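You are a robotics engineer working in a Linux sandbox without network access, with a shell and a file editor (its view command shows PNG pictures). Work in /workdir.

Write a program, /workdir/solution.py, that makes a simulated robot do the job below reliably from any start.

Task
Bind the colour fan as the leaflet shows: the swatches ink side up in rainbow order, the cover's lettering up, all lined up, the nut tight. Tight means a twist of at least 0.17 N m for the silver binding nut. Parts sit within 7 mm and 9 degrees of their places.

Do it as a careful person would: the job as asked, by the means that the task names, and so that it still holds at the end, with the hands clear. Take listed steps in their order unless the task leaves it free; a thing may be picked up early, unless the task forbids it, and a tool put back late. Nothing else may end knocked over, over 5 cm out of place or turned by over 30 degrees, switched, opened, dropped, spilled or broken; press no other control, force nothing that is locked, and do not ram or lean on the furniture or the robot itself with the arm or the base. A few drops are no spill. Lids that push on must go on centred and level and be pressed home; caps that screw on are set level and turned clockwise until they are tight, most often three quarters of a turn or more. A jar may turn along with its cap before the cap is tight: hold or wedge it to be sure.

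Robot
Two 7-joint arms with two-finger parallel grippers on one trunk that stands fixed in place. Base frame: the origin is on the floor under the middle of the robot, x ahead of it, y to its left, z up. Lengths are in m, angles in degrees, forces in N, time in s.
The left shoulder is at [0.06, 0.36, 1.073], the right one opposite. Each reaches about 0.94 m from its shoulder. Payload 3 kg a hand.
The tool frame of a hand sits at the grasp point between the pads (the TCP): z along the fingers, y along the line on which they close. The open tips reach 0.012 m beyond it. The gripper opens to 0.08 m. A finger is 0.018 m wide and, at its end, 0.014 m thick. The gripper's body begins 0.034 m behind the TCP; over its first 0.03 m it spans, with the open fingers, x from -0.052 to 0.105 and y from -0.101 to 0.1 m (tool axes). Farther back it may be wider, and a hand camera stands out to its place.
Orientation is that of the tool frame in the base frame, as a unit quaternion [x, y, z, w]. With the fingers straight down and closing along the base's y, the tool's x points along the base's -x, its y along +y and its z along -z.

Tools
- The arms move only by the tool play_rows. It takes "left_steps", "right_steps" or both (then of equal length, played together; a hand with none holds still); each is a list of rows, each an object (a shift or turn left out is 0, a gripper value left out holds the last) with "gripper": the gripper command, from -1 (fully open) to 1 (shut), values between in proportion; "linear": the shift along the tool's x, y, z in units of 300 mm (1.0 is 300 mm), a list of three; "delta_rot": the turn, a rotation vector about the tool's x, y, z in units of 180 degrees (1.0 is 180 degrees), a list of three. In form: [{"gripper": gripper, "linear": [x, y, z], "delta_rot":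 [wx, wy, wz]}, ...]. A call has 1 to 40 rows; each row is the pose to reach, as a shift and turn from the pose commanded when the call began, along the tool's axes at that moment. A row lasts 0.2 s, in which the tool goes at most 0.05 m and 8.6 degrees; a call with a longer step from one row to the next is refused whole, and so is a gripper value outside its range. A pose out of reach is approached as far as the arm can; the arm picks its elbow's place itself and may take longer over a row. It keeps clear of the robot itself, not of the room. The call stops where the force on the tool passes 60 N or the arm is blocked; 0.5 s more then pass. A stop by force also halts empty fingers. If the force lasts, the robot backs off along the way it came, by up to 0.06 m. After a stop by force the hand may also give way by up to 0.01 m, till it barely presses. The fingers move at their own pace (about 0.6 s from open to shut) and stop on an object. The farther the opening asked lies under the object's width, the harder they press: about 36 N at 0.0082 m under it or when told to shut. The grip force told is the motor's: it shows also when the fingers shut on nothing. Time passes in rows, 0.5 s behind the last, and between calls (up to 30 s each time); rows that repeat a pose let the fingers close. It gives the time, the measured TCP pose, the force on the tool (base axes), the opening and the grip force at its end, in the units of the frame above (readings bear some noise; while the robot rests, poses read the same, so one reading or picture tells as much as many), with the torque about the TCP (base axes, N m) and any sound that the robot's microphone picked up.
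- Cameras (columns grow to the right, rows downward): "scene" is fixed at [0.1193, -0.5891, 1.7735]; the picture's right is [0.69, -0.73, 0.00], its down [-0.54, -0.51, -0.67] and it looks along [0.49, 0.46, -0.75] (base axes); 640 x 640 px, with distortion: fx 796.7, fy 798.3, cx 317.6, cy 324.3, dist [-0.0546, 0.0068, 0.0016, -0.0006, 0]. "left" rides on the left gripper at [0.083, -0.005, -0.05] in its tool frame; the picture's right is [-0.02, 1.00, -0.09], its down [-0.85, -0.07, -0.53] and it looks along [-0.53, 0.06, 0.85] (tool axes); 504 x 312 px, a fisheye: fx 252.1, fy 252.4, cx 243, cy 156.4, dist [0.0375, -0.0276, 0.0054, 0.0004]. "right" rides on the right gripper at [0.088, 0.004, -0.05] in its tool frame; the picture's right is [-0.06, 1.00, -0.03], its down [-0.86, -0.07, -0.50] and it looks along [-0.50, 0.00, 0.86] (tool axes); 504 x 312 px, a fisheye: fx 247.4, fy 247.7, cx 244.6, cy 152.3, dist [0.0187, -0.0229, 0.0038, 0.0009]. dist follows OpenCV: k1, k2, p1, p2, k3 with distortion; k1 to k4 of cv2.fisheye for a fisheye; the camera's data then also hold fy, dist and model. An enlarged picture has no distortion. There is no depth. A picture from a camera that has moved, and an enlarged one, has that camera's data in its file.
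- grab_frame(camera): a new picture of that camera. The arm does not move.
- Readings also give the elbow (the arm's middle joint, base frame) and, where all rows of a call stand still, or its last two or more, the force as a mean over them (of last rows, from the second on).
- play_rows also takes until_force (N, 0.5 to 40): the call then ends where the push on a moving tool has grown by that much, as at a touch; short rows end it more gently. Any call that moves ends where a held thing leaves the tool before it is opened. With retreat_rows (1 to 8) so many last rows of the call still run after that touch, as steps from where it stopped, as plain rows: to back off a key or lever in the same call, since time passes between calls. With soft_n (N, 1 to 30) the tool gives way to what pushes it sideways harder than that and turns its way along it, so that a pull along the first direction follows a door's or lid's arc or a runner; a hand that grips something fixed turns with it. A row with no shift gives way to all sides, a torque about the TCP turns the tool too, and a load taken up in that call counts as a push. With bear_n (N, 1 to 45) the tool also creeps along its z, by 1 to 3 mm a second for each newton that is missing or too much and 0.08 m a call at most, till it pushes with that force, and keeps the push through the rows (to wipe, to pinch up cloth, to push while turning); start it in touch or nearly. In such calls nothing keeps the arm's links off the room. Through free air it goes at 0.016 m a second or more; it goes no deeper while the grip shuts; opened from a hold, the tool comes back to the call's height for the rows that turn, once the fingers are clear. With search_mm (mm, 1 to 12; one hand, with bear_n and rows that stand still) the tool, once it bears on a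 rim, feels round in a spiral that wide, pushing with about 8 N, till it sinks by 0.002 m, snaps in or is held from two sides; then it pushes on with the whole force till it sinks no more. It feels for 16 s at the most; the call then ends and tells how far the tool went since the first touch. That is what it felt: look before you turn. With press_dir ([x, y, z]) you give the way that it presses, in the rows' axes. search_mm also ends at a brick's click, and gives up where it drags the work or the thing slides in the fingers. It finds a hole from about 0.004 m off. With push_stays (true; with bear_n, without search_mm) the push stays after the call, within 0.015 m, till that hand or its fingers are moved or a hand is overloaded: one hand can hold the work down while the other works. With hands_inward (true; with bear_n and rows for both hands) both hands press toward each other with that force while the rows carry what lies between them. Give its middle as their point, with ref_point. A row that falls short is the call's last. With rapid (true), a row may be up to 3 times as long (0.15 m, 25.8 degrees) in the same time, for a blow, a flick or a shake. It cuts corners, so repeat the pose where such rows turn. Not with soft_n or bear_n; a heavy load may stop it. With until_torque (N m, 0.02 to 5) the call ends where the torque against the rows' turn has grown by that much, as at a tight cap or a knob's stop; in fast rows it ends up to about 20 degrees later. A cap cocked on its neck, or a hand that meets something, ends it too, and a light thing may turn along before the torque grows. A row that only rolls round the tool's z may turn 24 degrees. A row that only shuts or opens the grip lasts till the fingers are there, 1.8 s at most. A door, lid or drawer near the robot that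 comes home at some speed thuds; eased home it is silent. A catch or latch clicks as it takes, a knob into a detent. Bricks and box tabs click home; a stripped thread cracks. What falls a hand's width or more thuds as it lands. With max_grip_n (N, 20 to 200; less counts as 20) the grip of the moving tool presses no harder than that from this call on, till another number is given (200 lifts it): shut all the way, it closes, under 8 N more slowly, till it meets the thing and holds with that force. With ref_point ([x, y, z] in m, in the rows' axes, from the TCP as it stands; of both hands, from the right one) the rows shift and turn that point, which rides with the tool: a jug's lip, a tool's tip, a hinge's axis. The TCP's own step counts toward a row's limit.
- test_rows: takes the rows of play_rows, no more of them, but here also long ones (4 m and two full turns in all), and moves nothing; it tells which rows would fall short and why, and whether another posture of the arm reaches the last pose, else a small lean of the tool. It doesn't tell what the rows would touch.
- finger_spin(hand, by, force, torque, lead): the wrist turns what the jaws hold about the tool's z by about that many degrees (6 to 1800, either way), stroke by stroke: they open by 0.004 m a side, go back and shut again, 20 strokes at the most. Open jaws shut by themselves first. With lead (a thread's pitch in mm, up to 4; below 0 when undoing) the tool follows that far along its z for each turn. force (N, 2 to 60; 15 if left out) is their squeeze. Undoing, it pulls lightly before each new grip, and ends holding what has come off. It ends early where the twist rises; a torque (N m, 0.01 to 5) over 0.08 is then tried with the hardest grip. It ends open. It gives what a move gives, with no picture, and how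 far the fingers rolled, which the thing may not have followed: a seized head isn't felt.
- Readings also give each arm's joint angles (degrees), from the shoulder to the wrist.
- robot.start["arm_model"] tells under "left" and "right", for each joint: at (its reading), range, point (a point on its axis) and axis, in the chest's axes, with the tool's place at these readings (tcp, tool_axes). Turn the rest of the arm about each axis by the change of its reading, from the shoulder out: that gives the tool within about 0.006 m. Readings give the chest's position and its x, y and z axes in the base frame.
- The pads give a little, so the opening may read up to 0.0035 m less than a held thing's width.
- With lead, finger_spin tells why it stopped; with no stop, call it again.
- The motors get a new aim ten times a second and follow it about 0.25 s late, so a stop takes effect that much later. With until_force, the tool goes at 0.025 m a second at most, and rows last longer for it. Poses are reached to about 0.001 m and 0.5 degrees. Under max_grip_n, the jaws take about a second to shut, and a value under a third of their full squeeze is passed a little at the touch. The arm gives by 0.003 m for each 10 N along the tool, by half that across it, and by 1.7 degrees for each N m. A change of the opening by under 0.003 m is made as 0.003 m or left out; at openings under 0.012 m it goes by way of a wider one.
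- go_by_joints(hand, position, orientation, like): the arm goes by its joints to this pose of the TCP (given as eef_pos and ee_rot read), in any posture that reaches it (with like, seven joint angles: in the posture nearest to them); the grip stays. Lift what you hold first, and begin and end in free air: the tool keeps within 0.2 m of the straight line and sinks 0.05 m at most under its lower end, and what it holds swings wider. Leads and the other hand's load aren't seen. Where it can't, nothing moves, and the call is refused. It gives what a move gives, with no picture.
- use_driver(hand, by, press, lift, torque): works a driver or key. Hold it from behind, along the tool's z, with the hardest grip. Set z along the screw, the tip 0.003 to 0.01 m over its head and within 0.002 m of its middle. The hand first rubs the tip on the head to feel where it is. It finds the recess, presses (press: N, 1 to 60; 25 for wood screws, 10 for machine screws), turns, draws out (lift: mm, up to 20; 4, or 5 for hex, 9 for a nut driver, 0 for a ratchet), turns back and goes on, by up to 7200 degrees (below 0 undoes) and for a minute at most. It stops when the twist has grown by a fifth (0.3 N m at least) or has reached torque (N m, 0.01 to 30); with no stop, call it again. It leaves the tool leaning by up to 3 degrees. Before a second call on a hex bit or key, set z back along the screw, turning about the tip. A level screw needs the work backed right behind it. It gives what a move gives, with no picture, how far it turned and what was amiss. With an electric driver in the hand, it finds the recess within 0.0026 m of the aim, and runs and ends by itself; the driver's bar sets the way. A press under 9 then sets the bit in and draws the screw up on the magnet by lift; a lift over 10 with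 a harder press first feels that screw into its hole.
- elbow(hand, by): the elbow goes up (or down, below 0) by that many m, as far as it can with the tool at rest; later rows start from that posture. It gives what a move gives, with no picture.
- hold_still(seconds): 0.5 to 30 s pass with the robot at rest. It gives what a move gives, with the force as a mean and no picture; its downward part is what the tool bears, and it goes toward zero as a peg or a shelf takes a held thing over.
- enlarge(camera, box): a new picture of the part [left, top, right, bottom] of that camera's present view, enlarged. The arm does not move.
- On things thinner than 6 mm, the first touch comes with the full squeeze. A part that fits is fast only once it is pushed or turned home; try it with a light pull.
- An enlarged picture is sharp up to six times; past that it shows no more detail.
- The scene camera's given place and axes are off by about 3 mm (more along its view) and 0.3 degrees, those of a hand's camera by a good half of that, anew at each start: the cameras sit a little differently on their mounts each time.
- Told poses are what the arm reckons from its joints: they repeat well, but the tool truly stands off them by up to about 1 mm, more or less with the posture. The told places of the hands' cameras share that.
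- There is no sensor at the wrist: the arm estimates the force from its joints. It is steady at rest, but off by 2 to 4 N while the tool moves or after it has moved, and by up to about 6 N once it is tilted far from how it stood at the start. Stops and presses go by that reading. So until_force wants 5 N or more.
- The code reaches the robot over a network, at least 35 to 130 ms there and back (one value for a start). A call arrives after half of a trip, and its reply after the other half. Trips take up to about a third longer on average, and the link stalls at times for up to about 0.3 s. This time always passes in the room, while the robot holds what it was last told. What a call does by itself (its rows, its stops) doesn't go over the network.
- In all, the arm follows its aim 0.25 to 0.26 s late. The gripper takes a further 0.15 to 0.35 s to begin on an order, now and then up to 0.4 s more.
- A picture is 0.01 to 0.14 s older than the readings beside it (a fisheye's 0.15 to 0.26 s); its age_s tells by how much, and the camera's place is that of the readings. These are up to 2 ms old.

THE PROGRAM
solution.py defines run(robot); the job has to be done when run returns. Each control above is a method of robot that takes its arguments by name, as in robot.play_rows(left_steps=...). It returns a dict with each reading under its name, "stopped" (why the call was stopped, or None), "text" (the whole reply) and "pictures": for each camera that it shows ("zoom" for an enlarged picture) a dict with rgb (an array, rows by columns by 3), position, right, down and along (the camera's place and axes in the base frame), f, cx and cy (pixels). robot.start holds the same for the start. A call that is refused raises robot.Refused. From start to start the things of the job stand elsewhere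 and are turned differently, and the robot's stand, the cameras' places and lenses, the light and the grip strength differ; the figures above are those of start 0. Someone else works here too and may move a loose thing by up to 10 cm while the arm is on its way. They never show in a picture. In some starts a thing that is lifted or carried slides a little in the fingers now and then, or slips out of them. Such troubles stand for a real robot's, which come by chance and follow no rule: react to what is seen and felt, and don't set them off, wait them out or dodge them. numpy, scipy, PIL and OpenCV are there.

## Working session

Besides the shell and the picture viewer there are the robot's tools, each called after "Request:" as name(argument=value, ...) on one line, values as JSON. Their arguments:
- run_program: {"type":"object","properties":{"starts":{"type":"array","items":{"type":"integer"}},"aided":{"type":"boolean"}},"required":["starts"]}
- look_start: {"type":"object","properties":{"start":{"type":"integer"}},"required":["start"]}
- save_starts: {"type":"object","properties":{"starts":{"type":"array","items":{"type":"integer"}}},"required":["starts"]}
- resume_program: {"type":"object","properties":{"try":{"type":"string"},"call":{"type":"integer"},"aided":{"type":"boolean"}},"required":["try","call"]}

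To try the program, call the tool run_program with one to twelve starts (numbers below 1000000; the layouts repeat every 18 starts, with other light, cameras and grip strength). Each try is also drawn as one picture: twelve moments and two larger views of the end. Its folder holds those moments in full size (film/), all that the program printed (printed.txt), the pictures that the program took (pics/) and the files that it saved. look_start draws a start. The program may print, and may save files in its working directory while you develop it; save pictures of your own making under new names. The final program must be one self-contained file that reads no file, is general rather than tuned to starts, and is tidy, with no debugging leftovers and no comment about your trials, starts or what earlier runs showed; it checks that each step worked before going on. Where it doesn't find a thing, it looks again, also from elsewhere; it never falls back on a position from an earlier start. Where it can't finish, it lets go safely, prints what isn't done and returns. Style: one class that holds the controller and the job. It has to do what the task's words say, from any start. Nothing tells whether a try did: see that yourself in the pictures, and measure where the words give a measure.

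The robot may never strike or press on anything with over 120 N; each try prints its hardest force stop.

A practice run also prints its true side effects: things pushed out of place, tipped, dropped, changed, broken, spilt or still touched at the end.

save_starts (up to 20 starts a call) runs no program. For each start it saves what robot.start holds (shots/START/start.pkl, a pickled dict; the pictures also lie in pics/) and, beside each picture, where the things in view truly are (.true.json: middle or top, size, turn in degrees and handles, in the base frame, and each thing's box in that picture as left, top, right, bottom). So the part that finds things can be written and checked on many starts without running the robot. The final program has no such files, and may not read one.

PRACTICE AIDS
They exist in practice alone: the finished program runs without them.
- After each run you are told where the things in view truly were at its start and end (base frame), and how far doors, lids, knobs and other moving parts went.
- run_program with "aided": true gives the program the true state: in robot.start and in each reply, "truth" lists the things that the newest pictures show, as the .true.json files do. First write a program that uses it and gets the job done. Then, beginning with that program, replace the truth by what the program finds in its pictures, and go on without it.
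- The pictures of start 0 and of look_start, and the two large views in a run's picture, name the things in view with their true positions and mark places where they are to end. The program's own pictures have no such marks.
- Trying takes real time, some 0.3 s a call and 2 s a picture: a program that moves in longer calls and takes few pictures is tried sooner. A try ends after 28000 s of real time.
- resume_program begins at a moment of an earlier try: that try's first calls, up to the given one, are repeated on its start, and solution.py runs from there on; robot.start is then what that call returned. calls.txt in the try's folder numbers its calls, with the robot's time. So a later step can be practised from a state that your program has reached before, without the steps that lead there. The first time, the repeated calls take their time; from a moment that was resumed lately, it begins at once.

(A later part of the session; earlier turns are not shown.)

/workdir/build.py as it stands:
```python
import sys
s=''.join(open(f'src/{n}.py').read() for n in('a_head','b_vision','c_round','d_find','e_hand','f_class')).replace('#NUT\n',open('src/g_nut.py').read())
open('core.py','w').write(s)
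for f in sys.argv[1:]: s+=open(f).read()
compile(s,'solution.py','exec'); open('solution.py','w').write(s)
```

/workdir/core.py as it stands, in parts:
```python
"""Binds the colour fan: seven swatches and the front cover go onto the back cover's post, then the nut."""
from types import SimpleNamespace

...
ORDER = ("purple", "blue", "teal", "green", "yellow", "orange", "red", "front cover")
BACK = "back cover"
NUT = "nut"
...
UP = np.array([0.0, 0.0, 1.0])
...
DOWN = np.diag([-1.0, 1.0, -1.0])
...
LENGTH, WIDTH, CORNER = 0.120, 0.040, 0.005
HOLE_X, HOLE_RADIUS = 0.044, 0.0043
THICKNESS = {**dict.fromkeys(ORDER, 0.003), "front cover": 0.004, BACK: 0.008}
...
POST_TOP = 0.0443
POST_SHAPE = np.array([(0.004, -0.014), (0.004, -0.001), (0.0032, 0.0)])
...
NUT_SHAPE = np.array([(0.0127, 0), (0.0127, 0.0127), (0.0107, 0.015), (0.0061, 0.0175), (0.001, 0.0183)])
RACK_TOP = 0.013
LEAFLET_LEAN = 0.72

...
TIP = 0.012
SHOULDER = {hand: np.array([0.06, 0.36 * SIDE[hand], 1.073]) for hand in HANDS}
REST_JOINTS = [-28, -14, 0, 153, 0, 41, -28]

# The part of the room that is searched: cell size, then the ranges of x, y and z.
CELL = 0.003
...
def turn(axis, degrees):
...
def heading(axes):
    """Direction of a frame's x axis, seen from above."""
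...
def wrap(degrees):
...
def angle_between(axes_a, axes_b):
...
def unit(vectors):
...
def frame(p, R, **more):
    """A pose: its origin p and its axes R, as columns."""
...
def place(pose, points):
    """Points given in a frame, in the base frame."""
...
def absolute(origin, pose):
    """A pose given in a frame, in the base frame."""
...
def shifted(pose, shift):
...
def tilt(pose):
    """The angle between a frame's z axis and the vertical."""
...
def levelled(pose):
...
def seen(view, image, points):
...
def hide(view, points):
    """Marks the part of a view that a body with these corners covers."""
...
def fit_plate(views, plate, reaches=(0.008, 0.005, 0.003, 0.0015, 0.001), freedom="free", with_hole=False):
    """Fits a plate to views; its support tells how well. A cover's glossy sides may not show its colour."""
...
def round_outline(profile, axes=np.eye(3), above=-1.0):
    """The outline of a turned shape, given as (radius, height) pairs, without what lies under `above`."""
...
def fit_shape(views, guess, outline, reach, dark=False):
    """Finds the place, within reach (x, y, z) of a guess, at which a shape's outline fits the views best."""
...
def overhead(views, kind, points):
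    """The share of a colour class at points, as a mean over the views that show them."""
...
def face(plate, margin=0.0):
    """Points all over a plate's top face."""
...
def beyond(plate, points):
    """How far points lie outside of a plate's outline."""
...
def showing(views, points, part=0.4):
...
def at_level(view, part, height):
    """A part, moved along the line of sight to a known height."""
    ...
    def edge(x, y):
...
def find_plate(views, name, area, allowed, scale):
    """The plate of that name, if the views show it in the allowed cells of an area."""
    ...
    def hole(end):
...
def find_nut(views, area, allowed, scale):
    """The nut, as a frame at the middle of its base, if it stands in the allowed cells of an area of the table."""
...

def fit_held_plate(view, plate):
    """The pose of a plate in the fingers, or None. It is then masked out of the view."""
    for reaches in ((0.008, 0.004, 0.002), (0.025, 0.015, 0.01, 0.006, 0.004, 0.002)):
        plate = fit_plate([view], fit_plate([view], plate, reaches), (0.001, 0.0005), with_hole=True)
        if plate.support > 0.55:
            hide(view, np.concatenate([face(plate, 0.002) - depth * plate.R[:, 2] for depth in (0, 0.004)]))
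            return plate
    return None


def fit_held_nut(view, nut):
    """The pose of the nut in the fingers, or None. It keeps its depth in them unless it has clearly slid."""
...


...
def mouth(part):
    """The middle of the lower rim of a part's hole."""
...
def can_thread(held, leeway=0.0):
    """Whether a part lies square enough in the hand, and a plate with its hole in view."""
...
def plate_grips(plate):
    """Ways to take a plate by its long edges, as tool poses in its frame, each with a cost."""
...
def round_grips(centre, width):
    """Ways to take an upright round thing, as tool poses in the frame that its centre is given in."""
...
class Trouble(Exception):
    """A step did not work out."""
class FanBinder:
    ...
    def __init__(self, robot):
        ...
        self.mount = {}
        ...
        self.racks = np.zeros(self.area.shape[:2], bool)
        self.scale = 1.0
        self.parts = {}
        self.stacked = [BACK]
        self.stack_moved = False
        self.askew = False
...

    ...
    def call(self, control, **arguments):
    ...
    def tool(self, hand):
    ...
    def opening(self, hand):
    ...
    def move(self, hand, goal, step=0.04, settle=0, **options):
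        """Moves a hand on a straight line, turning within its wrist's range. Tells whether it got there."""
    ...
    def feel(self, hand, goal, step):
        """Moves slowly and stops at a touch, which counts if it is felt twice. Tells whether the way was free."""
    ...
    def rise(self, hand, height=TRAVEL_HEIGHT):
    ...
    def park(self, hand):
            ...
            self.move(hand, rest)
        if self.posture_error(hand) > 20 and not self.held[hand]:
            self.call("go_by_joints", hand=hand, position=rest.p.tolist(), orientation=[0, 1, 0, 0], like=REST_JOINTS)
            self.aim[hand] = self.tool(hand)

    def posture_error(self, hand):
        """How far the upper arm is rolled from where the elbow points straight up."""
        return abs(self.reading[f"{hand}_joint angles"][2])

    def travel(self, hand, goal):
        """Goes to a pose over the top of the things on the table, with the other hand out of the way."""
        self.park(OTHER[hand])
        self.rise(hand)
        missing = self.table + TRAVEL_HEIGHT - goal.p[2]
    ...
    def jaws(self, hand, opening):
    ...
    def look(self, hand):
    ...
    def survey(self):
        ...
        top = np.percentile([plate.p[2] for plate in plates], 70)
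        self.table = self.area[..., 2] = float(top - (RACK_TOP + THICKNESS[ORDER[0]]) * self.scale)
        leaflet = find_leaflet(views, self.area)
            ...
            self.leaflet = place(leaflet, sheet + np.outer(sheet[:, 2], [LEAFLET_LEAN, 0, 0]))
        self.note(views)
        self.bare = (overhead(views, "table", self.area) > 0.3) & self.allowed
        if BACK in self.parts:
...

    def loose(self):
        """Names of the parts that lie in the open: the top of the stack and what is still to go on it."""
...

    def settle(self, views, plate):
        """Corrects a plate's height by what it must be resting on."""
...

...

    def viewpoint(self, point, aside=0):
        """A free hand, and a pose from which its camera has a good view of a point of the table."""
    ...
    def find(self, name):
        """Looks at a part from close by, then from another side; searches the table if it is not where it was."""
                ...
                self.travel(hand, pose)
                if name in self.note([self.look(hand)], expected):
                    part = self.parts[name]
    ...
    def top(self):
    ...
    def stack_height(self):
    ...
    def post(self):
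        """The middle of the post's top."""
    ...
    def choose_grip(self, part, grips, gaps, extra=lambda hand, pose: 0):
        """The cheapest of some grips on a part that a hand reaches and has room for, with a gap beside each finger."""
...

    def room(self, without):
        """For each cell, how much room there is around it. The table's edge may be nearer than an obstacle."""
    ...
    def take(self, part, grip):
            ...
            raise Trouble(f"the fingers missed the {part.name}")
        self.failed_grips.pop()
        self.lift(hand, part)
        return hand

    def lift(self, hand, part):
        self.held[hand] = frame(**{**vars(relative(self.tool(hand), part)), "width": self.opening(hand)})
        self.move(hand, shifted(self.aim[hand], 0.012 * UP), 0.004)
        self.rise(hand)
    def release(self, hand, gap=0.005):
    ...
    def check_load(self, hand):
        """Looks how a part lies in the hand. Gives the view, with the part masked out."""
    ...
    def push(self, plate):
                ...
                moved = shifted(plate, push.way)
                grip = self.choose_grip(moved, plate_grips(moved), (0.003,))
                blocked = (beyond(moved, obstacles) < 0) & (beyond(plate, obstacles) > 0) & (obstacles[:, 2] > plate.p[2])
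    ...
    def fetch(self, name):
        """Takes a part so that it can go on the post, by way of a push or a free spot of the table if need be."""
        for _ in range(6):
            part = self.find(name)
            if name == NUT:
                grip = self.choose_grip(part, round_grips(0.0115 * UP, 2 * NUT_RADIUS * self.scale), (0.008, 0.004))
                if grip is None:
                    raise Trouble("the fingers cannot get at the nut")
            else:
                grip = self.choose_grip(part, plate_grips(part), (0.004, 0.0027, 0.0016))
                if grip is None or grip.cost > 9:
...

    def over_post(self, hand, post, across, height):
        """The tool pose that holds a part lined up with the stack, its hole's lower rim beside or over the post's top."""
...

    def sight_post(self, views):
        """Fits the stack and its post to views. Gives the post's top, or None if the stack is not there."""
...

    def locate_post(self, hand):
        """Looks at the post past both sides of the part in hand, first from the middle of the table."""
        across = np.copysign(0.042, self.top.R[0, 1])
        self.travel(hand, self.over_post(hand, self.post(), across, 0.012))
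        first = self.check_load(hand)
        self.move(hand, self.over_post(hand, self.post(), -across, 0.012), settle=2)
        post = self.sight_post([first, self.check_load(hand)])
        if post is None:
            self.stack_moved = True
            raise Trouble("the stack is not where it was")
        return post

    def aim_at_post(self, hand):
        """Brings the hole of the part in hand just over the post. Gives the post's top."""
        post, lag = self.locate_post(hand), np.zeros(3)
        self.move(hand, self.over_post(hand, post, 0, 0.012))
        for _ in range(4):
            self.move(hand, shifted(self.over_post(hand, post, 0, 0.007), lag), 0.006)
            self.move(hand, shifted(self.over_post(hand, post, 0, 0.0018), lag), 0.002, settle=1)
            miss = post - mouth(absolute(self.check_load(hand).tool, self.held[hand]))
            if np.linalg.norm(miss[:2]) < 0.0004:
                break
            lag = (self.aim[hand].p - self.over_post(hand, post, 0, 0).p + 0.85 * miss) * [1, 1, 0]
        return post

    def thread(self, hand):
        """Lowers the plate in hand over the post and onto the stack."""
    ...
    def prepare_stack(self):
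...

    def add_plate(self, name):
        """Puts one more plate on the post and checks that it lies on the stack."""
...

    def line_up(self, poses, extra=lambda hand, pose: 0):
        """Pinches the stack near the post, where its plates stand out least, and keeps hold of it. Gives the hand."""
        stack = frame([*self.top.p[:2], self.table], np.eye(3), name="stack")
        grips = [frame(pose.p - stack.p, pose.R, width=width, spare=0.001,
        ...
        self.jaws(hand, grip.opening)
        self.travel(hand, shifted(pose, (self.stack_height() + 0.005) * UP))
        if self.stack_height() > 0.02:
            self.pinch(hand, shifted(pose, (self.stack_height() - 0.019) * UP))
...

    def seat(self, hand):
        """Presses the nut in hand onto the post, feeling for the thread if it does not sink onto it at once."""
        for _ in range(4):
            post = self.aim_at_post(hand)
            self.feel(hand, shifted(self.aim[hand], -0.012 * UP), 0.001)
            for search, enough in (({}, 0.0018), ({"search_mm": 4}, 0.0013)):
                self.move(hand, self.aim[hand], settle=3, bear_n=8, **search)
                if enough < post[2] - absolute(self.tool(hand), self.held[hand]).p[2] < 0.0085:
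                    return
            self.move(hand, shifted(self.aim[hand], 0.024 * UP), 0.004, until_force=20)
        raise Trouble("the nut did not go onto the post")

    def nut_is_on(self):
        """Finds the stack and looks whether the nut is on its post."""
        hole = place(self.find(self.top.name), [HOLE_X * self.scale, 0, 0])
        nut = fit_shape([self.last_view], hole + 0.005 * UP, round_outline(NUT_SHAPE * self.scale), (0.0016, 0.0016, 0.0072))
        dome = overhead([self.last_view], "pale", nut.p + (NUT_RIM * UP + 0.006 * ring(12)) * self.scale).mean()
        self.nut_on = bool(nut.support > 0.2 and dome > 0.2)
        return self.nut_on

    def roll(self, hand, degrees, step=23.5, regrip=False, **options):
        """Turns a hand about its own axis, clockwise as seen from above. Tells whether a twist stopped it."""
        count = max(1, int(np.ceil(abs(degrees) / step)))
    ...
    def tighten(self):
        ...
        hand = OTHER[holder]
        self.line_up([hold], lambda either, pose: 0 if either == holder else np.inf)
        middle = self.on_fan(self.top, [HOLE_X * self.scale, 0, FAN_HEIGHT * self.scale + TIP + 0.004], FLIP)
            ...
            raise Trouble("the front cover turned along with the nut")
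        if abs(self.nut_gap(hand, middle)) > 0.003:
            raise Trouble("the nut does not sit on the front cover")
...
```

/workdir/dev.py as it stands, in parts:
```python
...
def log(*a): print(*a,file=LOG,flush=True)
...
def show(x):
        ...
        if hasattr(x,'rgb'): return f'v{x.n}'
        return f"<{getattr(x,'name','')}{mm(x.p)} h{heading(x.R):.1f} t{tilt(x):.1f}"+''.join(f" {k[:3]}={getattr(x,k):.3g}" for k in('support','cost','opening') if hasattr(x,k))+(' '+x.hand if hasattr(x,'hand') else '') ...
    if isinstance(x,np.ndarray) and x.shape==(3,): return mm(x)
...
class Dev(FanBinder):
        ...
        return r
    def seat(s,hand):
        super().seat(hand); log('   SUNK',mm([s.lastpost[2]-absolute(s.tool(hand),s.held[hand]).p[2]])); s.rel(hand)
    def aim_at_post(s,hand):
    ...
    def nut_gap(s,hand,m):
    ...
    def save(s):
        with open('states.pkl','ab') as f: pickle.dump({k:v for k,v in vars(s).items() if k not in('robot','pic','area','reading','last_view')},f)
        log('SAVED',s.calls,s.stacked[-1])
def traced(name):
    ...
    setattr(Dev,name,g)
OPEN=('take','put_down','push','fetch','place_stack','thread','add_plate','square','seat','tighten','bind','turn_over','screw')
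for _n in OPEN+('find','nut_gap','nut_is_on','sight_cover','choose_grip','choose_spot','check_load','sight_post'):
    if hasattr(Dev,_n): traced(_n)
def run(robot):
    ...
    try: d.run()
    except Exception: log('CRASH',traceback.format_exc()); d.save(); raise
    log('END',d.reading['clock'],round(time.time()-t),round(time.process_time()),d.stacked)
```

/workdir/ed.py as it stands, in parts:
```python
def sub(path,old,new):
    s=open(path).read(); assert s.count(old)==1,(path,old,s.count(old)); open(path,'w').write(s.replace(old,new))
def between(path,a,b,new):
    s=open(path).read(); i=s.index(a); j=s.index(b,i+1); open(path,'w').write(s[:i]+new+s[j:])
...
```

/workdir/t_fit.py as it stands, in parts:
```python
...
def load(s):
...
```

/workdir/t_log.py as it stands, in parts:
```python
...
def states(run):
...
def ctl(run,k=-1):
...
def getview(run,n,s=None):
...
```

View /workdir/view/m.png

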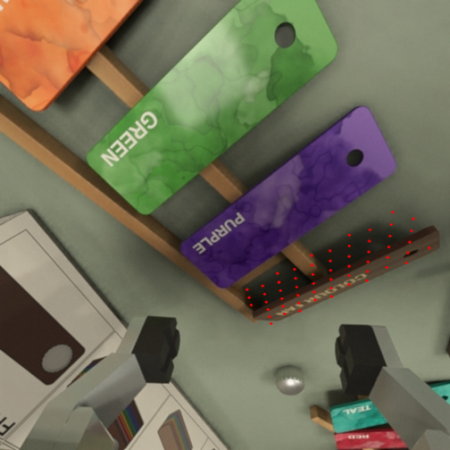

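```bash
cd /workdir && cat > e.py <<'E'
from ed import *
sub(A,'''REST_JOINTS = [-28, -14, 0, 153, 0, 41, -28]
''','''# How much narrower a held thing reads, in m for each N of grip.
PAD_GIVE = 0.000024
# Arm postures: at rest, and with the elbow out, which keeps the holding wrist away from the turning one.
REST_JOINTS = [-28, -14, 0, 153, 0, 41, -28]
HOLD_JOINTS = [-32, 48, 52, 112, -25, 40, -80]
''')
between(D,'def fit_held_plate','def fit_held_nut','''def fit_held_plate(view, plate):
    """The pose of a plate in the fingers, or None. It is then masked out of the view."""
    kept, slid = (fit_plate([view], fit_plate([view], plate, reaches), (0.001, 0.0005), with_hole=True)
                  for reaches in ((0.008, 0.004, 0.002), (0.025, 0.015, 0.01, 0.006, 0.004, 0.002)))
    best = slid if slid.support > kept.support + 0.04 else kept
    hide(view, np.concatenate([face(best, 0.002) - depth * best.R[:, 2] for depth in (0, 0.004)]))
    return best if best.support > 0.35 else None


''')
sub(F,'''        self.scale = 1.0
''','''        self.scale = 1.0
        self.widths = []
''')
between(F,'        if self.posture_error(hand) > 20','    def posture_error','''        if self.posture_error(hand) > 20 and not self.held[hand]:
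            self.set_posture(hand, REST_JOINTS)

    def set_posture(self, hand, joints):
        """Brings an arm as near to some joint angles as its hand's pose allows, if the robot finds a way."""
        pose = self.aim[hand]
        with suppress(Trouble):
            self.call("go_by_joints", hand=hand, position=pose.p.tolist(), like=joints,
                      orientation=Rotation.from_matrix(pose.R).as_quat().tolist())
            self.aim[hand] = self.tool(hand)

''')
sub(A,'from types','from contextlib import suppress\nfrom types')
between(F,'        self.note(views)\n        self.bare','    def loose','''        self.map_table(views)
        self.touch_table()
        self.map_table(views)

    def map_table(self, views):
        """Notes where the parts lie and where the table is bare."""
        self.note(views)
        self.bare = (overhead(views, "table", self.area) > 0.3) & self.allowed
        if BACK in self.parts:
            self.bare |= (beyond(self.parts[BACK], self.area) < 0.014) & self.allowed & ~self.racks

    def touch_table(self):
        """Feels the table's height with shut fingers, at a bare spot."""
        worth = self.room(None) - 0.03 * np.linalg.norm(self.area[..., :2] - [0.6, -0.2], axis=-1)
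        spot = self.area[np.unravel_index(worth.argmax(), worth.shape)]
        hand = "left" if spot[1] > 0 else "right"
        self.jaws(hand, 0.0)
        self.travel(hand, frame(spot + (TIP + 0.015) * UP, DOWN))
        if self.feel(hand, shifted(self.aim[hand], -0.03 * UP), 0.002):
            raise Trouble("the table was not felt")
        self.table = self.area[..., 2] = float(self.tool(hand).p[2] - TIP)
        self.rise(hand)
        self.jaws(hand, 0.06)

''')
between(F,'    def settle','    def viewpoint','''    def laid_flat(self, views, plate, height):
        """Fits a plate that lies level, its top at a height over the table. Its misfit tells if its size then looks wrong."""
        flat = fit_plate(views, levelled(at_level(views[0], plate, self.table + height)), freedom="at its height")
        flat.misfit, flat.scale = abs(flat.scale / self.scale - 1), self.scale
        return flat

    def settle(self, views, plate):
        """Corrects a plate's pose by what it must be resting on."""
        if plate.name in self.stacked:
            return self.laid_flat(views, plate, self.stack_height())
        thickness, bases = THICKNESS[plate.name] * self.scale, [0.0, RACK_TOP * self.scale]
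        if self.stacked[-1] in self.parts and beyond(self.top, plate.p) < 0:
            bases.append(self.stack_height())
        flat = min((self.laid_flat(views, plate, base + thickness) for base in bases), key=lambda flat: flat.misfit)
        if flat.misfit < 0.035 and flat.support > plate.support - 0.05:
            return flat
        sunk = self.table + thickness - face(plate)[:, 2].min()
        return at_level(views[0], plate, plate.p[2] + sunk) if sunk > -0.003 else plate

    def note(self, views, wanted=None):
        """Notes the parts and racks that views show, on the whole table or around a wanted part. Gives their names."""
        cells = np.s_[:, :]
        if wanted:
            around = self.parts[wanted].p
            middle = np.clip(np.round((around - self.area[0, 0])[:2] / CELL).astype(int), 0, self.allowed.shape)
            cells = tuple(slice(max(0, index - 60), index + 60) for index in middle)
        area, allowed, racks = self.area[cells], self.allowed[cells], self.racks[cells]
        rails = area + RACK_TOP * self.scale * UP
        wood = (overhead(views, "wood", rails) > 0.6) & allowed
        found = []
        for name in self.loose():
            by_the_way = wanted and name != wanted and name in self.parts
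            if name == NUT:
                elsewhere = by_the_way and np.linalg.norm(self.parts[NUT].p - around) > 0.06
                part = None if elsewhere else find_nut(views, area, allowed, self.scale)
            else:
                level = self.stack_height() if name in self.stacked else 0.011
                part = find_plate(views, name, area + level * UP, allowed, self.scale)
                whole = showing(views, face(part), 0.8) if part else []
                part = self.settle(whole, part) if whole else None
                if part:
                    wood &= beyond(part, rails) > 0.004
                    if by_the_way and (part.support < 0.6 or unit(whole[0].p - part.p)[2] < 0.6):
                        continue
            if part:
                if name == self.stacked[-1] != BACK and part.R[:, 0] @ self.top.R[:, 0] < 0:
                    part.R = part.R @ turn("z", 180)
                self.parts[name] = part
                found.append(name)
        if wanted and self.stacked[-1] in self.parts:
            wood &= racks | (np.linalg.norm(rails - self.post(), axis=-1) > 0.055)
        visible = sum(seen(view, view.clear, rails) for view in views) > 0.99
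        racks[visible] = wood[visible]
        return found

''')
sub(F,'self.note([self.look(hand)], expected)','self.note([self.look(hand)], name)')
sub(F,'''        self.failed_grips.pop()
''','''        self.failed_grips.pop()
        if part.name in ORDER and part.name not in self.stacked:
            self.gauge(hand)
''')
sub(F,'''    def lift(self''','''    def gauge(self, hand):
        """Takes the parts' scale from the width of the plates that the fingers have held."""
        self.widths.append(self.opening(hand) + PAD_GIVE * self.reading[f"{hand}_grasp_force"])
        self.scale = float(np.median(self.widths)) / WIDTH
        for part in self.parts.values():
            part.scale = self.scale

    def lift(self''')
# grips must not catch a plate underneath
sub(F,'''    def room(self''','''    def single_grips(self, plate):
        """The grips on a plate that catch no other plate lying under it."""
        others = [face(self.parts[name]) for name in self.loose() if name in self.parts and name not in (plate.name, NUT)]
        others = np.concatenate([np.zeros((0, 3)), *others])
        others = others[beyond(plate, others) < -0.003]
        for grip in plate_grips(plate):
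            pose = absolute(plate, grip)
            x, _, z = ((others - pose.p) @ pose.R).T
            if not np.any((np.abs(x) < 0.011) & (z < TIP + 0.002)):
                yield grip

    def room(self''')
sub(F,'self.choose_grip(moved, plate_grips(moved)','self.choose_grip(moved, self.single_grips(moved)')
sub(F,'self.choose_grip(part, plate_grips(part)','self.choose_grip(part, self.single_grips(part)')
E
python3 e.py && python3 build.py && cat > t_set.py <<'E'
# replays close-up finds of logged runs with the true table and scale
import re,sys
from t_log import *
for run in sys.argv[1:]:
    L=open(f'runs/{run}/log.txt').read().split('\n'); tr=[l for l in L if l.startswith('TRUE')][0].split()
    sts=states(run); k=-1
    for l in L:
        if l.startswith('SAVED'): k+=1
        m=re.search(r'find -> <([a-z ]+)\[(.*?)\] h(\S+) t(\S+) .*> v(\d+) true \[(.*?)\] (\S+) (\S+)',l)
        if not m or m[1]=='nut': continue
        s=ctl(run,k); s.table=s.area[...,2]=float(tr[1]); s.scale=float(tr[2])
        name=m[1]; true=np.array(eval(m[6])); 
        if name=='back cover': continue
        s.parts[name].p=true.copy(); v=getview(run,int(m[5]),s)
        ok=name in s.note([v],name); p=s.parts[name]; e=(p.p-THICKNESS[name]/2*UP-true)*1e3; dh=wrap(heading(p.R)-float(m[7]))
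        bad=not ok or np.abs(e).max()>2.2 or abs(dh)>2 or abs(tilt(p)-float(m[8]))>2.5 or p.support<0.7
        if bad: print(run,m[5],name,ok,e.round(1),round(dh,1),round(tilt(p),1),m[8],round(p.support,2),round(getattr(p,'misfit',-1),3))
        else: print('.',end='')
E
python3 t_set.py 033_start{4,42,43,45,47,50}
```

```text
..............033_start42 10 purple True [ 0.9  0.6 -2.2] -0.0 0.0 0 1.0 0.012
.033_start42 27 teal True [ 2.  -1.  -2.2] 0.2 0.0 0 0.9 0.021
033_start42 29 teal True [ 1.9 -1.  -2.2] 0.6 0.0 0 0.97 0.02
.033_start42 40 green True [ 1.1 -0.2 -2.2] -0.2 0.0 0 0.97 0.019
033_start42 50 yellow True [ 0.4 -0.9 -2.2] 0.0 0.0 0 1.0 0.012
.033_start42 64 orange True [ 0.8 -0.  -2.2] 0.0 0.0 0 0.8 0.011
.033_start42 75 red True [ 0.6 -1.3 -2.2] 0.2 0.0 0 1.0 0.017
033_start42 76 red True [ 2.  -1.2 -2.2] 0.5 0.0 0 1.0 0.018
......033_start42 110 front cover True [-0.4  0.  -0.4] 0.3 0.0 0 0.68 0.008
033_start42 111 front cover True [-0.4  0.1 -0.4] 0.4 0.0 0 0.65 0.008
..................................033_start45 13 purple True [-2.3  0.6  0.6] -0.1 0.0 0 1.0 0.006
............033_start45 87 front cover True [-2.2  1.3  0.2] 0.2 0.0 0 0.83 0.005
...........033_start47 57 green True [-1.9 -0.8  2.8] 0.1 11.8 10 1.0 -1
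.033_start47 76 orange True [ 0.4 -1.1  0.2] 0.4 9.1 9 0.69 -1
.033_start47 88 orange True [ 0.1 -0.3 -0.5] 0.8 3.3 0 0.95 -1
.........033_start50 91 front cover True [ 2.5  0.4 -1.4] -0.0 0.0 0 0.93 0.02
...............
```

```bash
cd /workdir && python3 - <<'E'
import json,glob,collections
out={}
for d in sorted(glob.glob('shots/*'),key=lambda s:int(s.split('/')[-1]) if s.split('/')[-1].isdigit() else 0):
    T={}
    for f in glob.glob(d+'/**/*.true.json',recursive=True):
        j=json.load(open(f)); j=j if isinstance(j,list) else j.get('things',j)
        for t in j: T[t['name']]=t
    if 'drying rack' in T and 'fan back cover' in T:
        r=T['drying rack']; print(d.split('/')[-1],r['size'][2],round(T['fan back cover']['size'][0]/.12,2),end=' | ')
E
```

```text
0 0.013 1.03 | 1 0.013 0.99 | 2 0.014 0.98 | 3 0.015 0.93 | 4 0.015 1.04 | 5 0.014 1.02 | 6 0.015 1.02 | 7 0.014 1.07 | 8 0.015 0.95 | 9 0.014 1.05 | 10 0.015 1.03 | 11 0.014 1.08 | 12 0.015 0.96 | 13 0.014 0.93 | 15 0.013 1.07 | 16 0.014 1.03 | 17 0.015 0.93 | 18 0.013 1.03 | 19 0.013 0.99 | 20 0.014 0.98 | 21 0.015 0.93 | 22 0.015 1.04 | 23 0.014 1.02 | 24 0.015 1.02 | 25 0.014 1.07 | 26 0.015 0.95 | 27 0.014 1.05 | 28 0.015 1.03 | 29 0.014 1.08 | 30 0.015 0.96 | 31 0.014 0.93 | 32 0.014 1.03 | 33 0.013 1.07 | 34 0.014 1.03 | 35 0.015 0.93 | 36 0.013 1.03 | 37 0.013 0.99 | 
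```

```bash
cd /workdir && cat > e.py <<'E'
from ed import *
sub(A,'RACK_TOP = 0.013\n','# The racks and the leaflet do not go with that scale.\nRACK_TOP = 0.0143\n')
s=open(F).read().replace('RACK_TOP * self.scale','RACK_TOP').replace('(RACK_TOP + THICKNESS[ORDER[0]]) * self.scale','RACK_TOP - THICKNESS[ORDER[0]]'); open(F,'w').write(s)
between(F,'    def over_post','    def sight_post','''    def over_post(self, hand, post, height, back=0.0, across=0.0):
        """The tool pose that holds a part lined up with the stack, its hole's lower rim over or beside the post's top."""
        load, axes = self.held[hand], levelled(self.top).R
        if not can_thread(load, 0.006):
            raise Trouble(f"the {load.name} has slid in the fingers")
        tool = axes @ load.R.T
        if angle_between(tool, self.aim[hand].R) < 1:
            tool = self.aim[hand].R
        return frame(post + axes @ [-back, across, height] - tool @ mouth(load), tool)

''')
between(F,'    def locate_post','    def thread','''    def locate_post(self, hand):
        """Looks at the post past the side of the part in hand and past its end, keeping away from the table's edge."""
        back = 0.05 if self.held[hand].name == NUT else 0.0
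        self.travel(hand, self.over_post(hand, self.post(), 0.012, back, np.copysign(0.042, self.top.R[0, 1])))
        first = self.check_load(hand)
        self.move(hand, self.over_post(hand, self.post(), 0.012, back + 0.036), settle=2)
        post = self.sight_post([first, self.check_load(hand)])
        if post is None:
            self.stack_moved = True
            raise Trouble("the stack is not where it was")
        return post

    def aim_at_post(self, hand):
        """Brings the hole of the part in hand just over the post. Gives the post's top."""
        post, lag = self.locate_post(hand), np.zeros(3)
        self.move(hand, self.over_post(hand, post, 0.012))
        for _ in range(4):
            self.move(hand, shifted(self.over_post(hand, post, 0.007), lag), 0.006)
            self.move(hand, shifted(self.over_post(hand, post, 0.0018), lag), 0.002, settle=1)
            miss = post - mouth(absolute(self.check_load(hand).tool, self.held[hand]))
            if np.linalg.norm(miss[:2]) < 0.0004:
                break
            lag = (self.aim[hand].p - self.over_post(hand, post, 0).p + 0.85 * miss) * [1, 1, 0]
        return post

''')
between(F,'    def add_plate','#NUT','''    def on_post(self, plate):
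        """Whether the post goes through a plate's hole."""
        off = mouth(plate) - self.post()
        return np.linalg.norm(off[:2]) < 0.006 and off[2] < -0.002 and plate.p[2] > self.top.p[2] - 0.003

    def press_down(self):
        """Strips what hangs on the post down onto the stack, with a finger on each side of the post."""
        centre = np.array([HOLE_X * self.scale, 0, TIP])
        grips = [grip for grip in round_grips(centre, 0.01) if grip.cost == 0]
        grip = self.choose_grip(shifted(self.top, 0.05 * UP), grips, (0.003,))
        if grip is None:
            raise Trouble("the post is out of reach")
        pose = absolute(self.top, grip)
        self.jaws(grip.hand, grip.opening)
        self.travel(grip.hand, shifted(pose, (self.post()[2] - self.top.p[2] + 0.003) * UP))
        self.feel(grip.hand, pose, 0.002)
        self.rise(grip.hand)

    def add_plate(self, name):
        """Puts one more plate on the post and checks that it lies on the stack."""
        self.prepare_stack()
        hand = self.fetch(name)
        if hand:
            self.thread(hand)
            self.release(hand)
            self.rise(hand, 0.11)
            view = self.look(hand)
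            rough = fit_plate([view], self.parts[name], (0.012, 0.008, 0.005, 0.003))
            self.parts[name] = self.laid_flat([view], rough, self.stack_height() + THICKNESS[name] * self.scale)
            if self.parts[name].support < 0.5 or self.parts[name].misfit > 0.035 or not self.on_post(self.parts[name]):
                self.find(name)
        plate = self.parts[name]
        if not self.on_post(plate):
            raise Trouble(f"the {name} did not stay on the post")
        if mouth(plate)[2] > self.table + self.stack_height() + 0.005:
            self.press_down()
            raise Trouble(f"the {name} does not lie flat on the stack")
        self.askew = abs(wrap(heading(plate.R) - heading(self.top.R))) > 6
        if self.askew:
            plate.p[:2], plate.R = self.top.p[:2], self.top.R
        self.stacked.append(name)
        self.failed_grips.clear()

''')
sub(F,'''if need be."""
        for _ in range(6):
            part = self.find(name)
''','''if need be.

        Gives the hand, or None for a plate that is on the post already.
        """
        for _ in range(6):
            part = self.find(name)
''')
sub(F,'''            else:
                grip = self.choose_grip(part, self.single_grips''','''            elif self.on_post(part):
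                return None
            else:
                grip = self.choose_grip(part, self.single_grips''')
E
python3 e.py && python3 build.py
```

```text
(no output)
```

```bash
cd /workdir && cat > t_on.py <<'E'
import re,sys
from t_log import *
def score(s,v,p):
    g=np.array([*mouth(p)[:2],s.table+POST_TOP*s.scale])
    return round(fit_shape([v],g,round_outline(POST_SHAPE*s.scale,above=-0.01),(0.0016,0.0016,0.0016)).support,2)
for run in sys.argv[1:]:
    L=open(f'runs/{run}/log.txt').read().split('\n'); tr=[l for l in L if l.startswith('TRUE')][0].split()
    sts=states(run); on=[];off=[];flip=[]; k=-1
    for k2 in range(2,min(10,len(sts))):
        s=ctl(run,k2); s.table=s.area[...,2]=float(tr[1]); s.scale=float(tr[2])
        if len(s.stacked)!=k2: break
        v=getview(run,s.n,s); p=s.laid_flat([v],s.top,s.stack_height()); on.append((score(s,v,p),round(float(p.misfit),3)))
        p.R=p.R@turn('z',180); flip.append(score(s,v,p))
    for l in L:
        m=re.search(r'find -> <([a-z ]+)\[(.*?)\] h(\S+) t(\S+) .*> v(\d+)',l)
        if not m or m[1]=='nut': continue
        p=frame(np.array(m[2].split(),float)/1e3,turn('z',float(m[3])),name=m[1],scale=s.scale)
        off.append(m[1][0]+str(score(s,getview(run,int(m[5]),s),p)))
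    print(run,on,'\n flip',flip,'\n',*off)
E
python3 t_on.py 033_start{4,42,43,45,47,50}
```

```text
033_start4 [(0.75, 0.016), (0.74, 0.001), (0.75, 0.003), (0.62, 0.015), (0.71, 0.004), (0.65, 0.019), (0.52, 0.003), (0.57, 0.007)] 
 flip [0.04, 0.03, 0.02, 0.09, 0.14, 0.03, 0.26, 0.22] 
 b0.68 b0.67 b0.67 p0.14 b0.41 t0.19 g0.23 y0.09 y0.12 y0.17 o0.1 o0.12 r0.14 f0.09 f0.54 f0.34 f0.36
033_start42 [(0.69, 0.001), (0.73, 0.0), (0.71, 0.002), (0.62, 0.003), (0.63, 0.007), (0.57, 0.012), (0.52, 0.009), (0.54, 0.001)] 
 flip [0.02, 0.03, 0.01, 0.05, 0.04, 0.12, 0.25, 0.25] 
 b0.62 b0.6 p0.08 b0.34 t0.03 t0.16 t0.06 g0.19 y0.11 y0.17 o0.1 o0.13 r0.15 r0.15 r0.09 f0.13 f0.62 f0.17 f0.18 f0.17 f0.39 f0.37 f0.13 f0.4 f0.4 f0.41 f0.4 f0.4
033_start43 [(0.63, 0.002), (0.71, 0.004), (0.69, 0.008), (0.51, 0.007), (0.72, 0.0), (0.54, 0.001), (0.52, 0.008), (0.6, 0.004)] 
 flip [0.01, 0.01, 0.01, 0.04, 0.03, 0.12, 0.26, 0.24] 
 b0.71 b0.6 b0.5 p0.17 b0.15 t0.15 g0.1 g0.09 g0.15 y0.09 o0.1 r0.09 f0.06 f0.64 f0.25 f0.25 f0.26 f0.26 f0.24 f0.25 f0.25 f0.25 f0.25 f0.27 f0.26 f0.28 f0.28 f0.23 f0.24 f0.25
033_start45 [(0.66, 0.006), (0.72, 0.006), (0.72, 0.019), (0.57, 0.011), (0.65, 0.001), (0.65, 0.007), (0.5, 0.002)] 
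 flip [0.02, 0.03, 0.04, 0.03, 0.05, 0.1, 0.29] 
 b0.53 b0.7 p0.14 p0.02 b0.11 t0.14 t0.04 g0.09 g0.03 y0.12 o0.13 r0.14 r0.1 f0.09 f0.21 f0.15 f0.28 f0.12 f0.14 f0.15 f0.15 f0.14 f0.16
033_start47 [(0.66, 0.002), (0.71, 0.001), (0.71, 0.002), (0.52, 0.001), (0.67, 0.002)] 
 flip [0.08, 0.08, 0.03, 0.02, 0.07] 
 b0.48 b0.7 p0.16 b0.71 p0.13 p0.08 b0.1 t0.14 g0.2 y0.1 o0.09 o0.6 o0.07
033_start50 [(0.7, 0.002), (0.7, 0.0), (0.68, 0.002), (0.59, 0.006), (0.66, 0.002), (0.68, 0.011), (0.41, 0.014), (0.57, 0.011)] 
 flip [0.01, 0.02, 0.02, 0.04, 0.03, 0.03, 0.22, 0.24] 
 b0.63 b0.64 b0.67 b0.61 p0.1 b0.18 b0.12 t0.16 g0.25 g0.13 y0.09 o0.11 r0.13 f0.1 f0.03 f0.12 f0.53 f0.08 f0.11 f0.1 f0.09 f0.08 f0.11 f0.22 f0.12 f0.12 f0.1 f0.14 f0.22
```

```bash
cd /workdir && cat > e.py <<'E'
from ed import *
between(F,'    def on_post','    def press_down','''    def on_post(self, plate):
        """Whether the last view shows the post in a plate's hole, at either of its ends."""
        for yaw in (0, 180) if plate.name in self.handled else ():
            end = frame(**{**vars(plate), "R": plate.R @ turn("z", yaw)})
            off = mouth(end) - self.post()
            needed = np.interp(np.linalg.norm(off[:2]), [0.005, 0.008, 0.11, 0.15], [0.28, 0.47, 0.5, 1.0])
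            if off[2] < -0.002 and self.fit_post([self.last_view], mouth(end) - off[2] * UP, 0.0016).support > needed:
                plate.R = end.R
                return True
        return False

''')
between(F,'    def sight_post','    def locate_post','''    def fit_post(self, views, guess, reach):
        return fit_shape(views, guess, round_outline(POST_SHAPE * self.scale, above=-0.01), (reach, reach, 0.0016))

    def sight_post(self, views):
        """Fits the stack and its post to views. Gives the post's top, or None if the stack is not there."""
        top = fit_plate(views, levelled(self.top), freedom="level")
        if top.support < 0.45:
            return None
        self.parts[top.name] = top
        guess = place(top, [HOLE_X * self.scale, 0, POST_TOP * self.scale - self.stack_height()])
        near, far = (self.fit_post(views, guess, reach) for reach in (0.0008, 0.004))
        post = far if far.support > near.support + 0.08 else near
        if post.support > 0.45:
            return post.p
        return guess if top.support > 0.55 and post.support > 0.2 else None

''')
sub(F,'''            self.stack_moved = True
''','''            self.stack_moved = True
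            self.rise(hand, 0.2)
            self.note([self.check_load(hand)], self.top.name)
''')
between(F,'    def add_plate','        if mouth(plate)[2] >','''    def look_at_laid(self, hand, name):
        """Looks at a plate that was just let go over the stack."""
        self.rise(hand, 0.11)
        view = self.look(hand)
        rough = fit_plate([view], self.parts[name], (0.012, 0.008, 0.005, 0.003))
        plate = self.laid_flat([view], rough, self.stack_height() + THICKNESS[name] * self.scale)
        if plate.support < 0.5 or plate.misfit > 0.035:
            return self.find(name)
        self.parts[name] = plate
        return plate

    def add_plate(self, name):
        """Puts one more plate on the post and checks that it lies on the stack."""
        plate = self.find(name) if name in self.handled else None
        if plate is None or not self.on_post(plate):
            self.prepare_stack()
            hand = self.fetch(name)
            self.thread(hand)
            self.release(hand)
            plate = self.look_at_laid(hand, name)
            if not self.on_post(plate):
                self.stack_moved = True
                raise Trouble(f"the {name} did not stay on the post")
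''')
sub(F,'''        if self.askew:
            plate.p[:2], plate.R = self.top.p[:2], self.top.R
''','''        if self.askew:
            plate.p[:2] = (mouth(plate) - HOLE_X * self.scale * self.top.R[:, 0])[:2]
            plate.R = self.top.R
''')
sub(F,'''if need be.

        Gives the hand, or None for a plate that is on the post already.
        """
''','''if need be."""
''')
sub(F,'''            elif self.on_post(part):
                return None
''','')
sub(F,'''        self.stacked = [BACK]
''','''        self.handled = set()
        self.stacked = [BACK]
''')
sub(F,'''    def lift(self, hand, part):
''','''    def lift(self, hand, part):
        self.handled.add(part.name)
''')
between(G,'    def seat','    def nut_is_on','''    def seat(self, hand):
        """Presses the nut in hand onto the post, feeling for the thread if it does not sink onto it at first."""
        for attempt in range(4):
            self.aim_at_post(hand)
            self.feel(hand, shifted(self.aim[hand], -0.012 * UP), 0.001)
            for search in ({}, {"search_mm": 4})[:attempt + 1]:
                self.move(hand, self.aim[hand], settle=3, bear_n=8, **search)
                if 0.0018 < self.post()[2] - absolute(self.tool(hand), self.held[hand]).p[2] < 0.0085:
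                    return
            if self.fan_comes_along(hand):
                self.feel(hand, shifted(self.aim[hand], -0.02 * UP), 0.002)
                return
        raise Trouble("the nut did not go onto the post")

    def fan_comes_along(self, hand):
        """Lifts the nut a little and looks whether the fan hangs on it."""
        self.move(hand, shifted(self.aim[hand], 0.014 * UP), 0.004, until_force=20)
        view = self.check_load(hand)
        covers = [fit_plate([view], shifted(self.top, lift * UP)) for lift in (0.0, 0.012)]
        return mouth(max(covers, key=lambda cover: cover.closeness))[2] > mouth(self.top)[2] + 0.006

''')
between(G,'    def line_up','        stack = frame','''    def line_up(self, poses, extra=lambda hand, pose: 0, posture=None):
        """Pinches the stack near the post, where its plates stand out least, and keeps hold of it. Gives the hand."""
''')
sub(G,'''        self.travel(hand, shifted(pose, (self.stack_height() + 0.005) * UP))
''','''        if posture:
            self.travel(hand, shifted(pose, 0.11 * UP))
            self.set_posture(hand, posture)
        self.travel(hand, shifted(pose, (self.stack_height() + 0.005) * UP))
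''')
sub(G,'else np.inf)','else np.inf, HOLD_JOINTS)')
sub(G,'if abs(self.nut_gap(hand, middle)) > 0.003:','if not -0.005 < self.nut_gap(hand, middle) < 0.0025:')
sub('dev.py',"d.save(); raise\n","d.save()\n")
sub('dev.py',"'check_load','sight_post')","'check_load','sight_post','on_post','fan_comes_along','look_at_laid')")
sub('dev.py',"'turn_over',","'press_down',")
sub('dev.py',"s.lastpost[2]","s.post()[2]")
sub('dev.py',"'support','cost','opening'","'support','misfit','cost','opening'")
sub('dev.py',"log('SAVED',s.calls,s.stacked[-1])","log('SAVED',s.calls,s.stacked[-1],round(s.scale,3))")
E
python3 e.py && python3 build.py && cat > t_sh.py <<'E'
from t_log import *
for run,ns in (('033_start42',range(98,104)),('033_start50',range(107,114))):
    s=ctl(run,9)
    for n in ns:
        v=getview(run,n,s)
        if not v.held: continue
        nut=fit_held_nut(v,absolute(v.tool,v.held))
        top=shifted(s.top,(nut.p-mouth(s.top))*[1,1,0])
        cs=[fit_plate([v],shifted(top,l*UP)) for l in (0,0.012)]
        print(run,n,((nut.p-s.post())*1e3).round(1),[(round(c.closeness),round(c.support,2),round(1e3*(mouth(c)[2]-mouth(s.top)[2]),1)) for c in cs])
E
python3 t_sh.py | sed 's/np.float64//g'
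```

```text
033_start42 98 [ 169.1 -293.7   25.8] [(0, 0.0, (0.4)), (1, 0.01, (12.1))]
033_start42 99 [ 55.1 -34.1  11.8] [(0, 0.0, (0.0)), (0, 0.0, (12.0))]
033_start42 100 [-23.6 -63.5  11.6] [(0, 0.0, (0.0)), (0, 0.0, (12.0))]
033_start42 101 [-0.  -0.1 -2.8] [(58, 0.94, (0.3)), (58, 0.94, (0.3))]
033_start42 102 [ 57.7 -31.3  11.7] [(13, 0.27, (18.1)), (39, 0.8, (20.6))]
033_start42 103 [-21.7 -61.5  11.9] [(16, 0.24, (8.6)), (32, 0.71, (20.8))]
033_start50 108 [-24.9 380.6  29.8] [(0, 0.0, (0.0)), (0, 0.0, (12.0))]
033_start50 109 [55.2 32.9 12.3] [(0, 0.0, (-0.4)), (0, 0.0, (12.9))]
033_start50 110 [-23.7  62.4  12.6] [(0, 0.0, (0.0)), (0, 0.0, (12.0))]
033_start50 111 [-1.1 -1.4  0.5] [(63, 0.98, (-1.9)), (63, 0.98, (-1.9))]
033_start50 112 [55.6 30.8 11.7] [(25, 0.6, (11.3)), (65, 1.0, (11.8))]
033_start50 113 [-22.4  60.6  11.9] [(25, 0.6, (11.5)), (64, 0.97, (12.1))]
```

```bash
cd /workdir && python3 build.py dev.py && grep -c "" solution.py && grep -n "def on_post\|def touch_table\|def fan_comes_along\|def look_at_laid" solution.py && python3 -m pyflakes solution.py 2>/dev/null | head
```

```text
1566
803:    def touch_table(self):
1230:    def on_post(self, plate):
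1254:    def look_at_laid(self, hand, name):
1341:    def fan_comes_along(self, hand):
```

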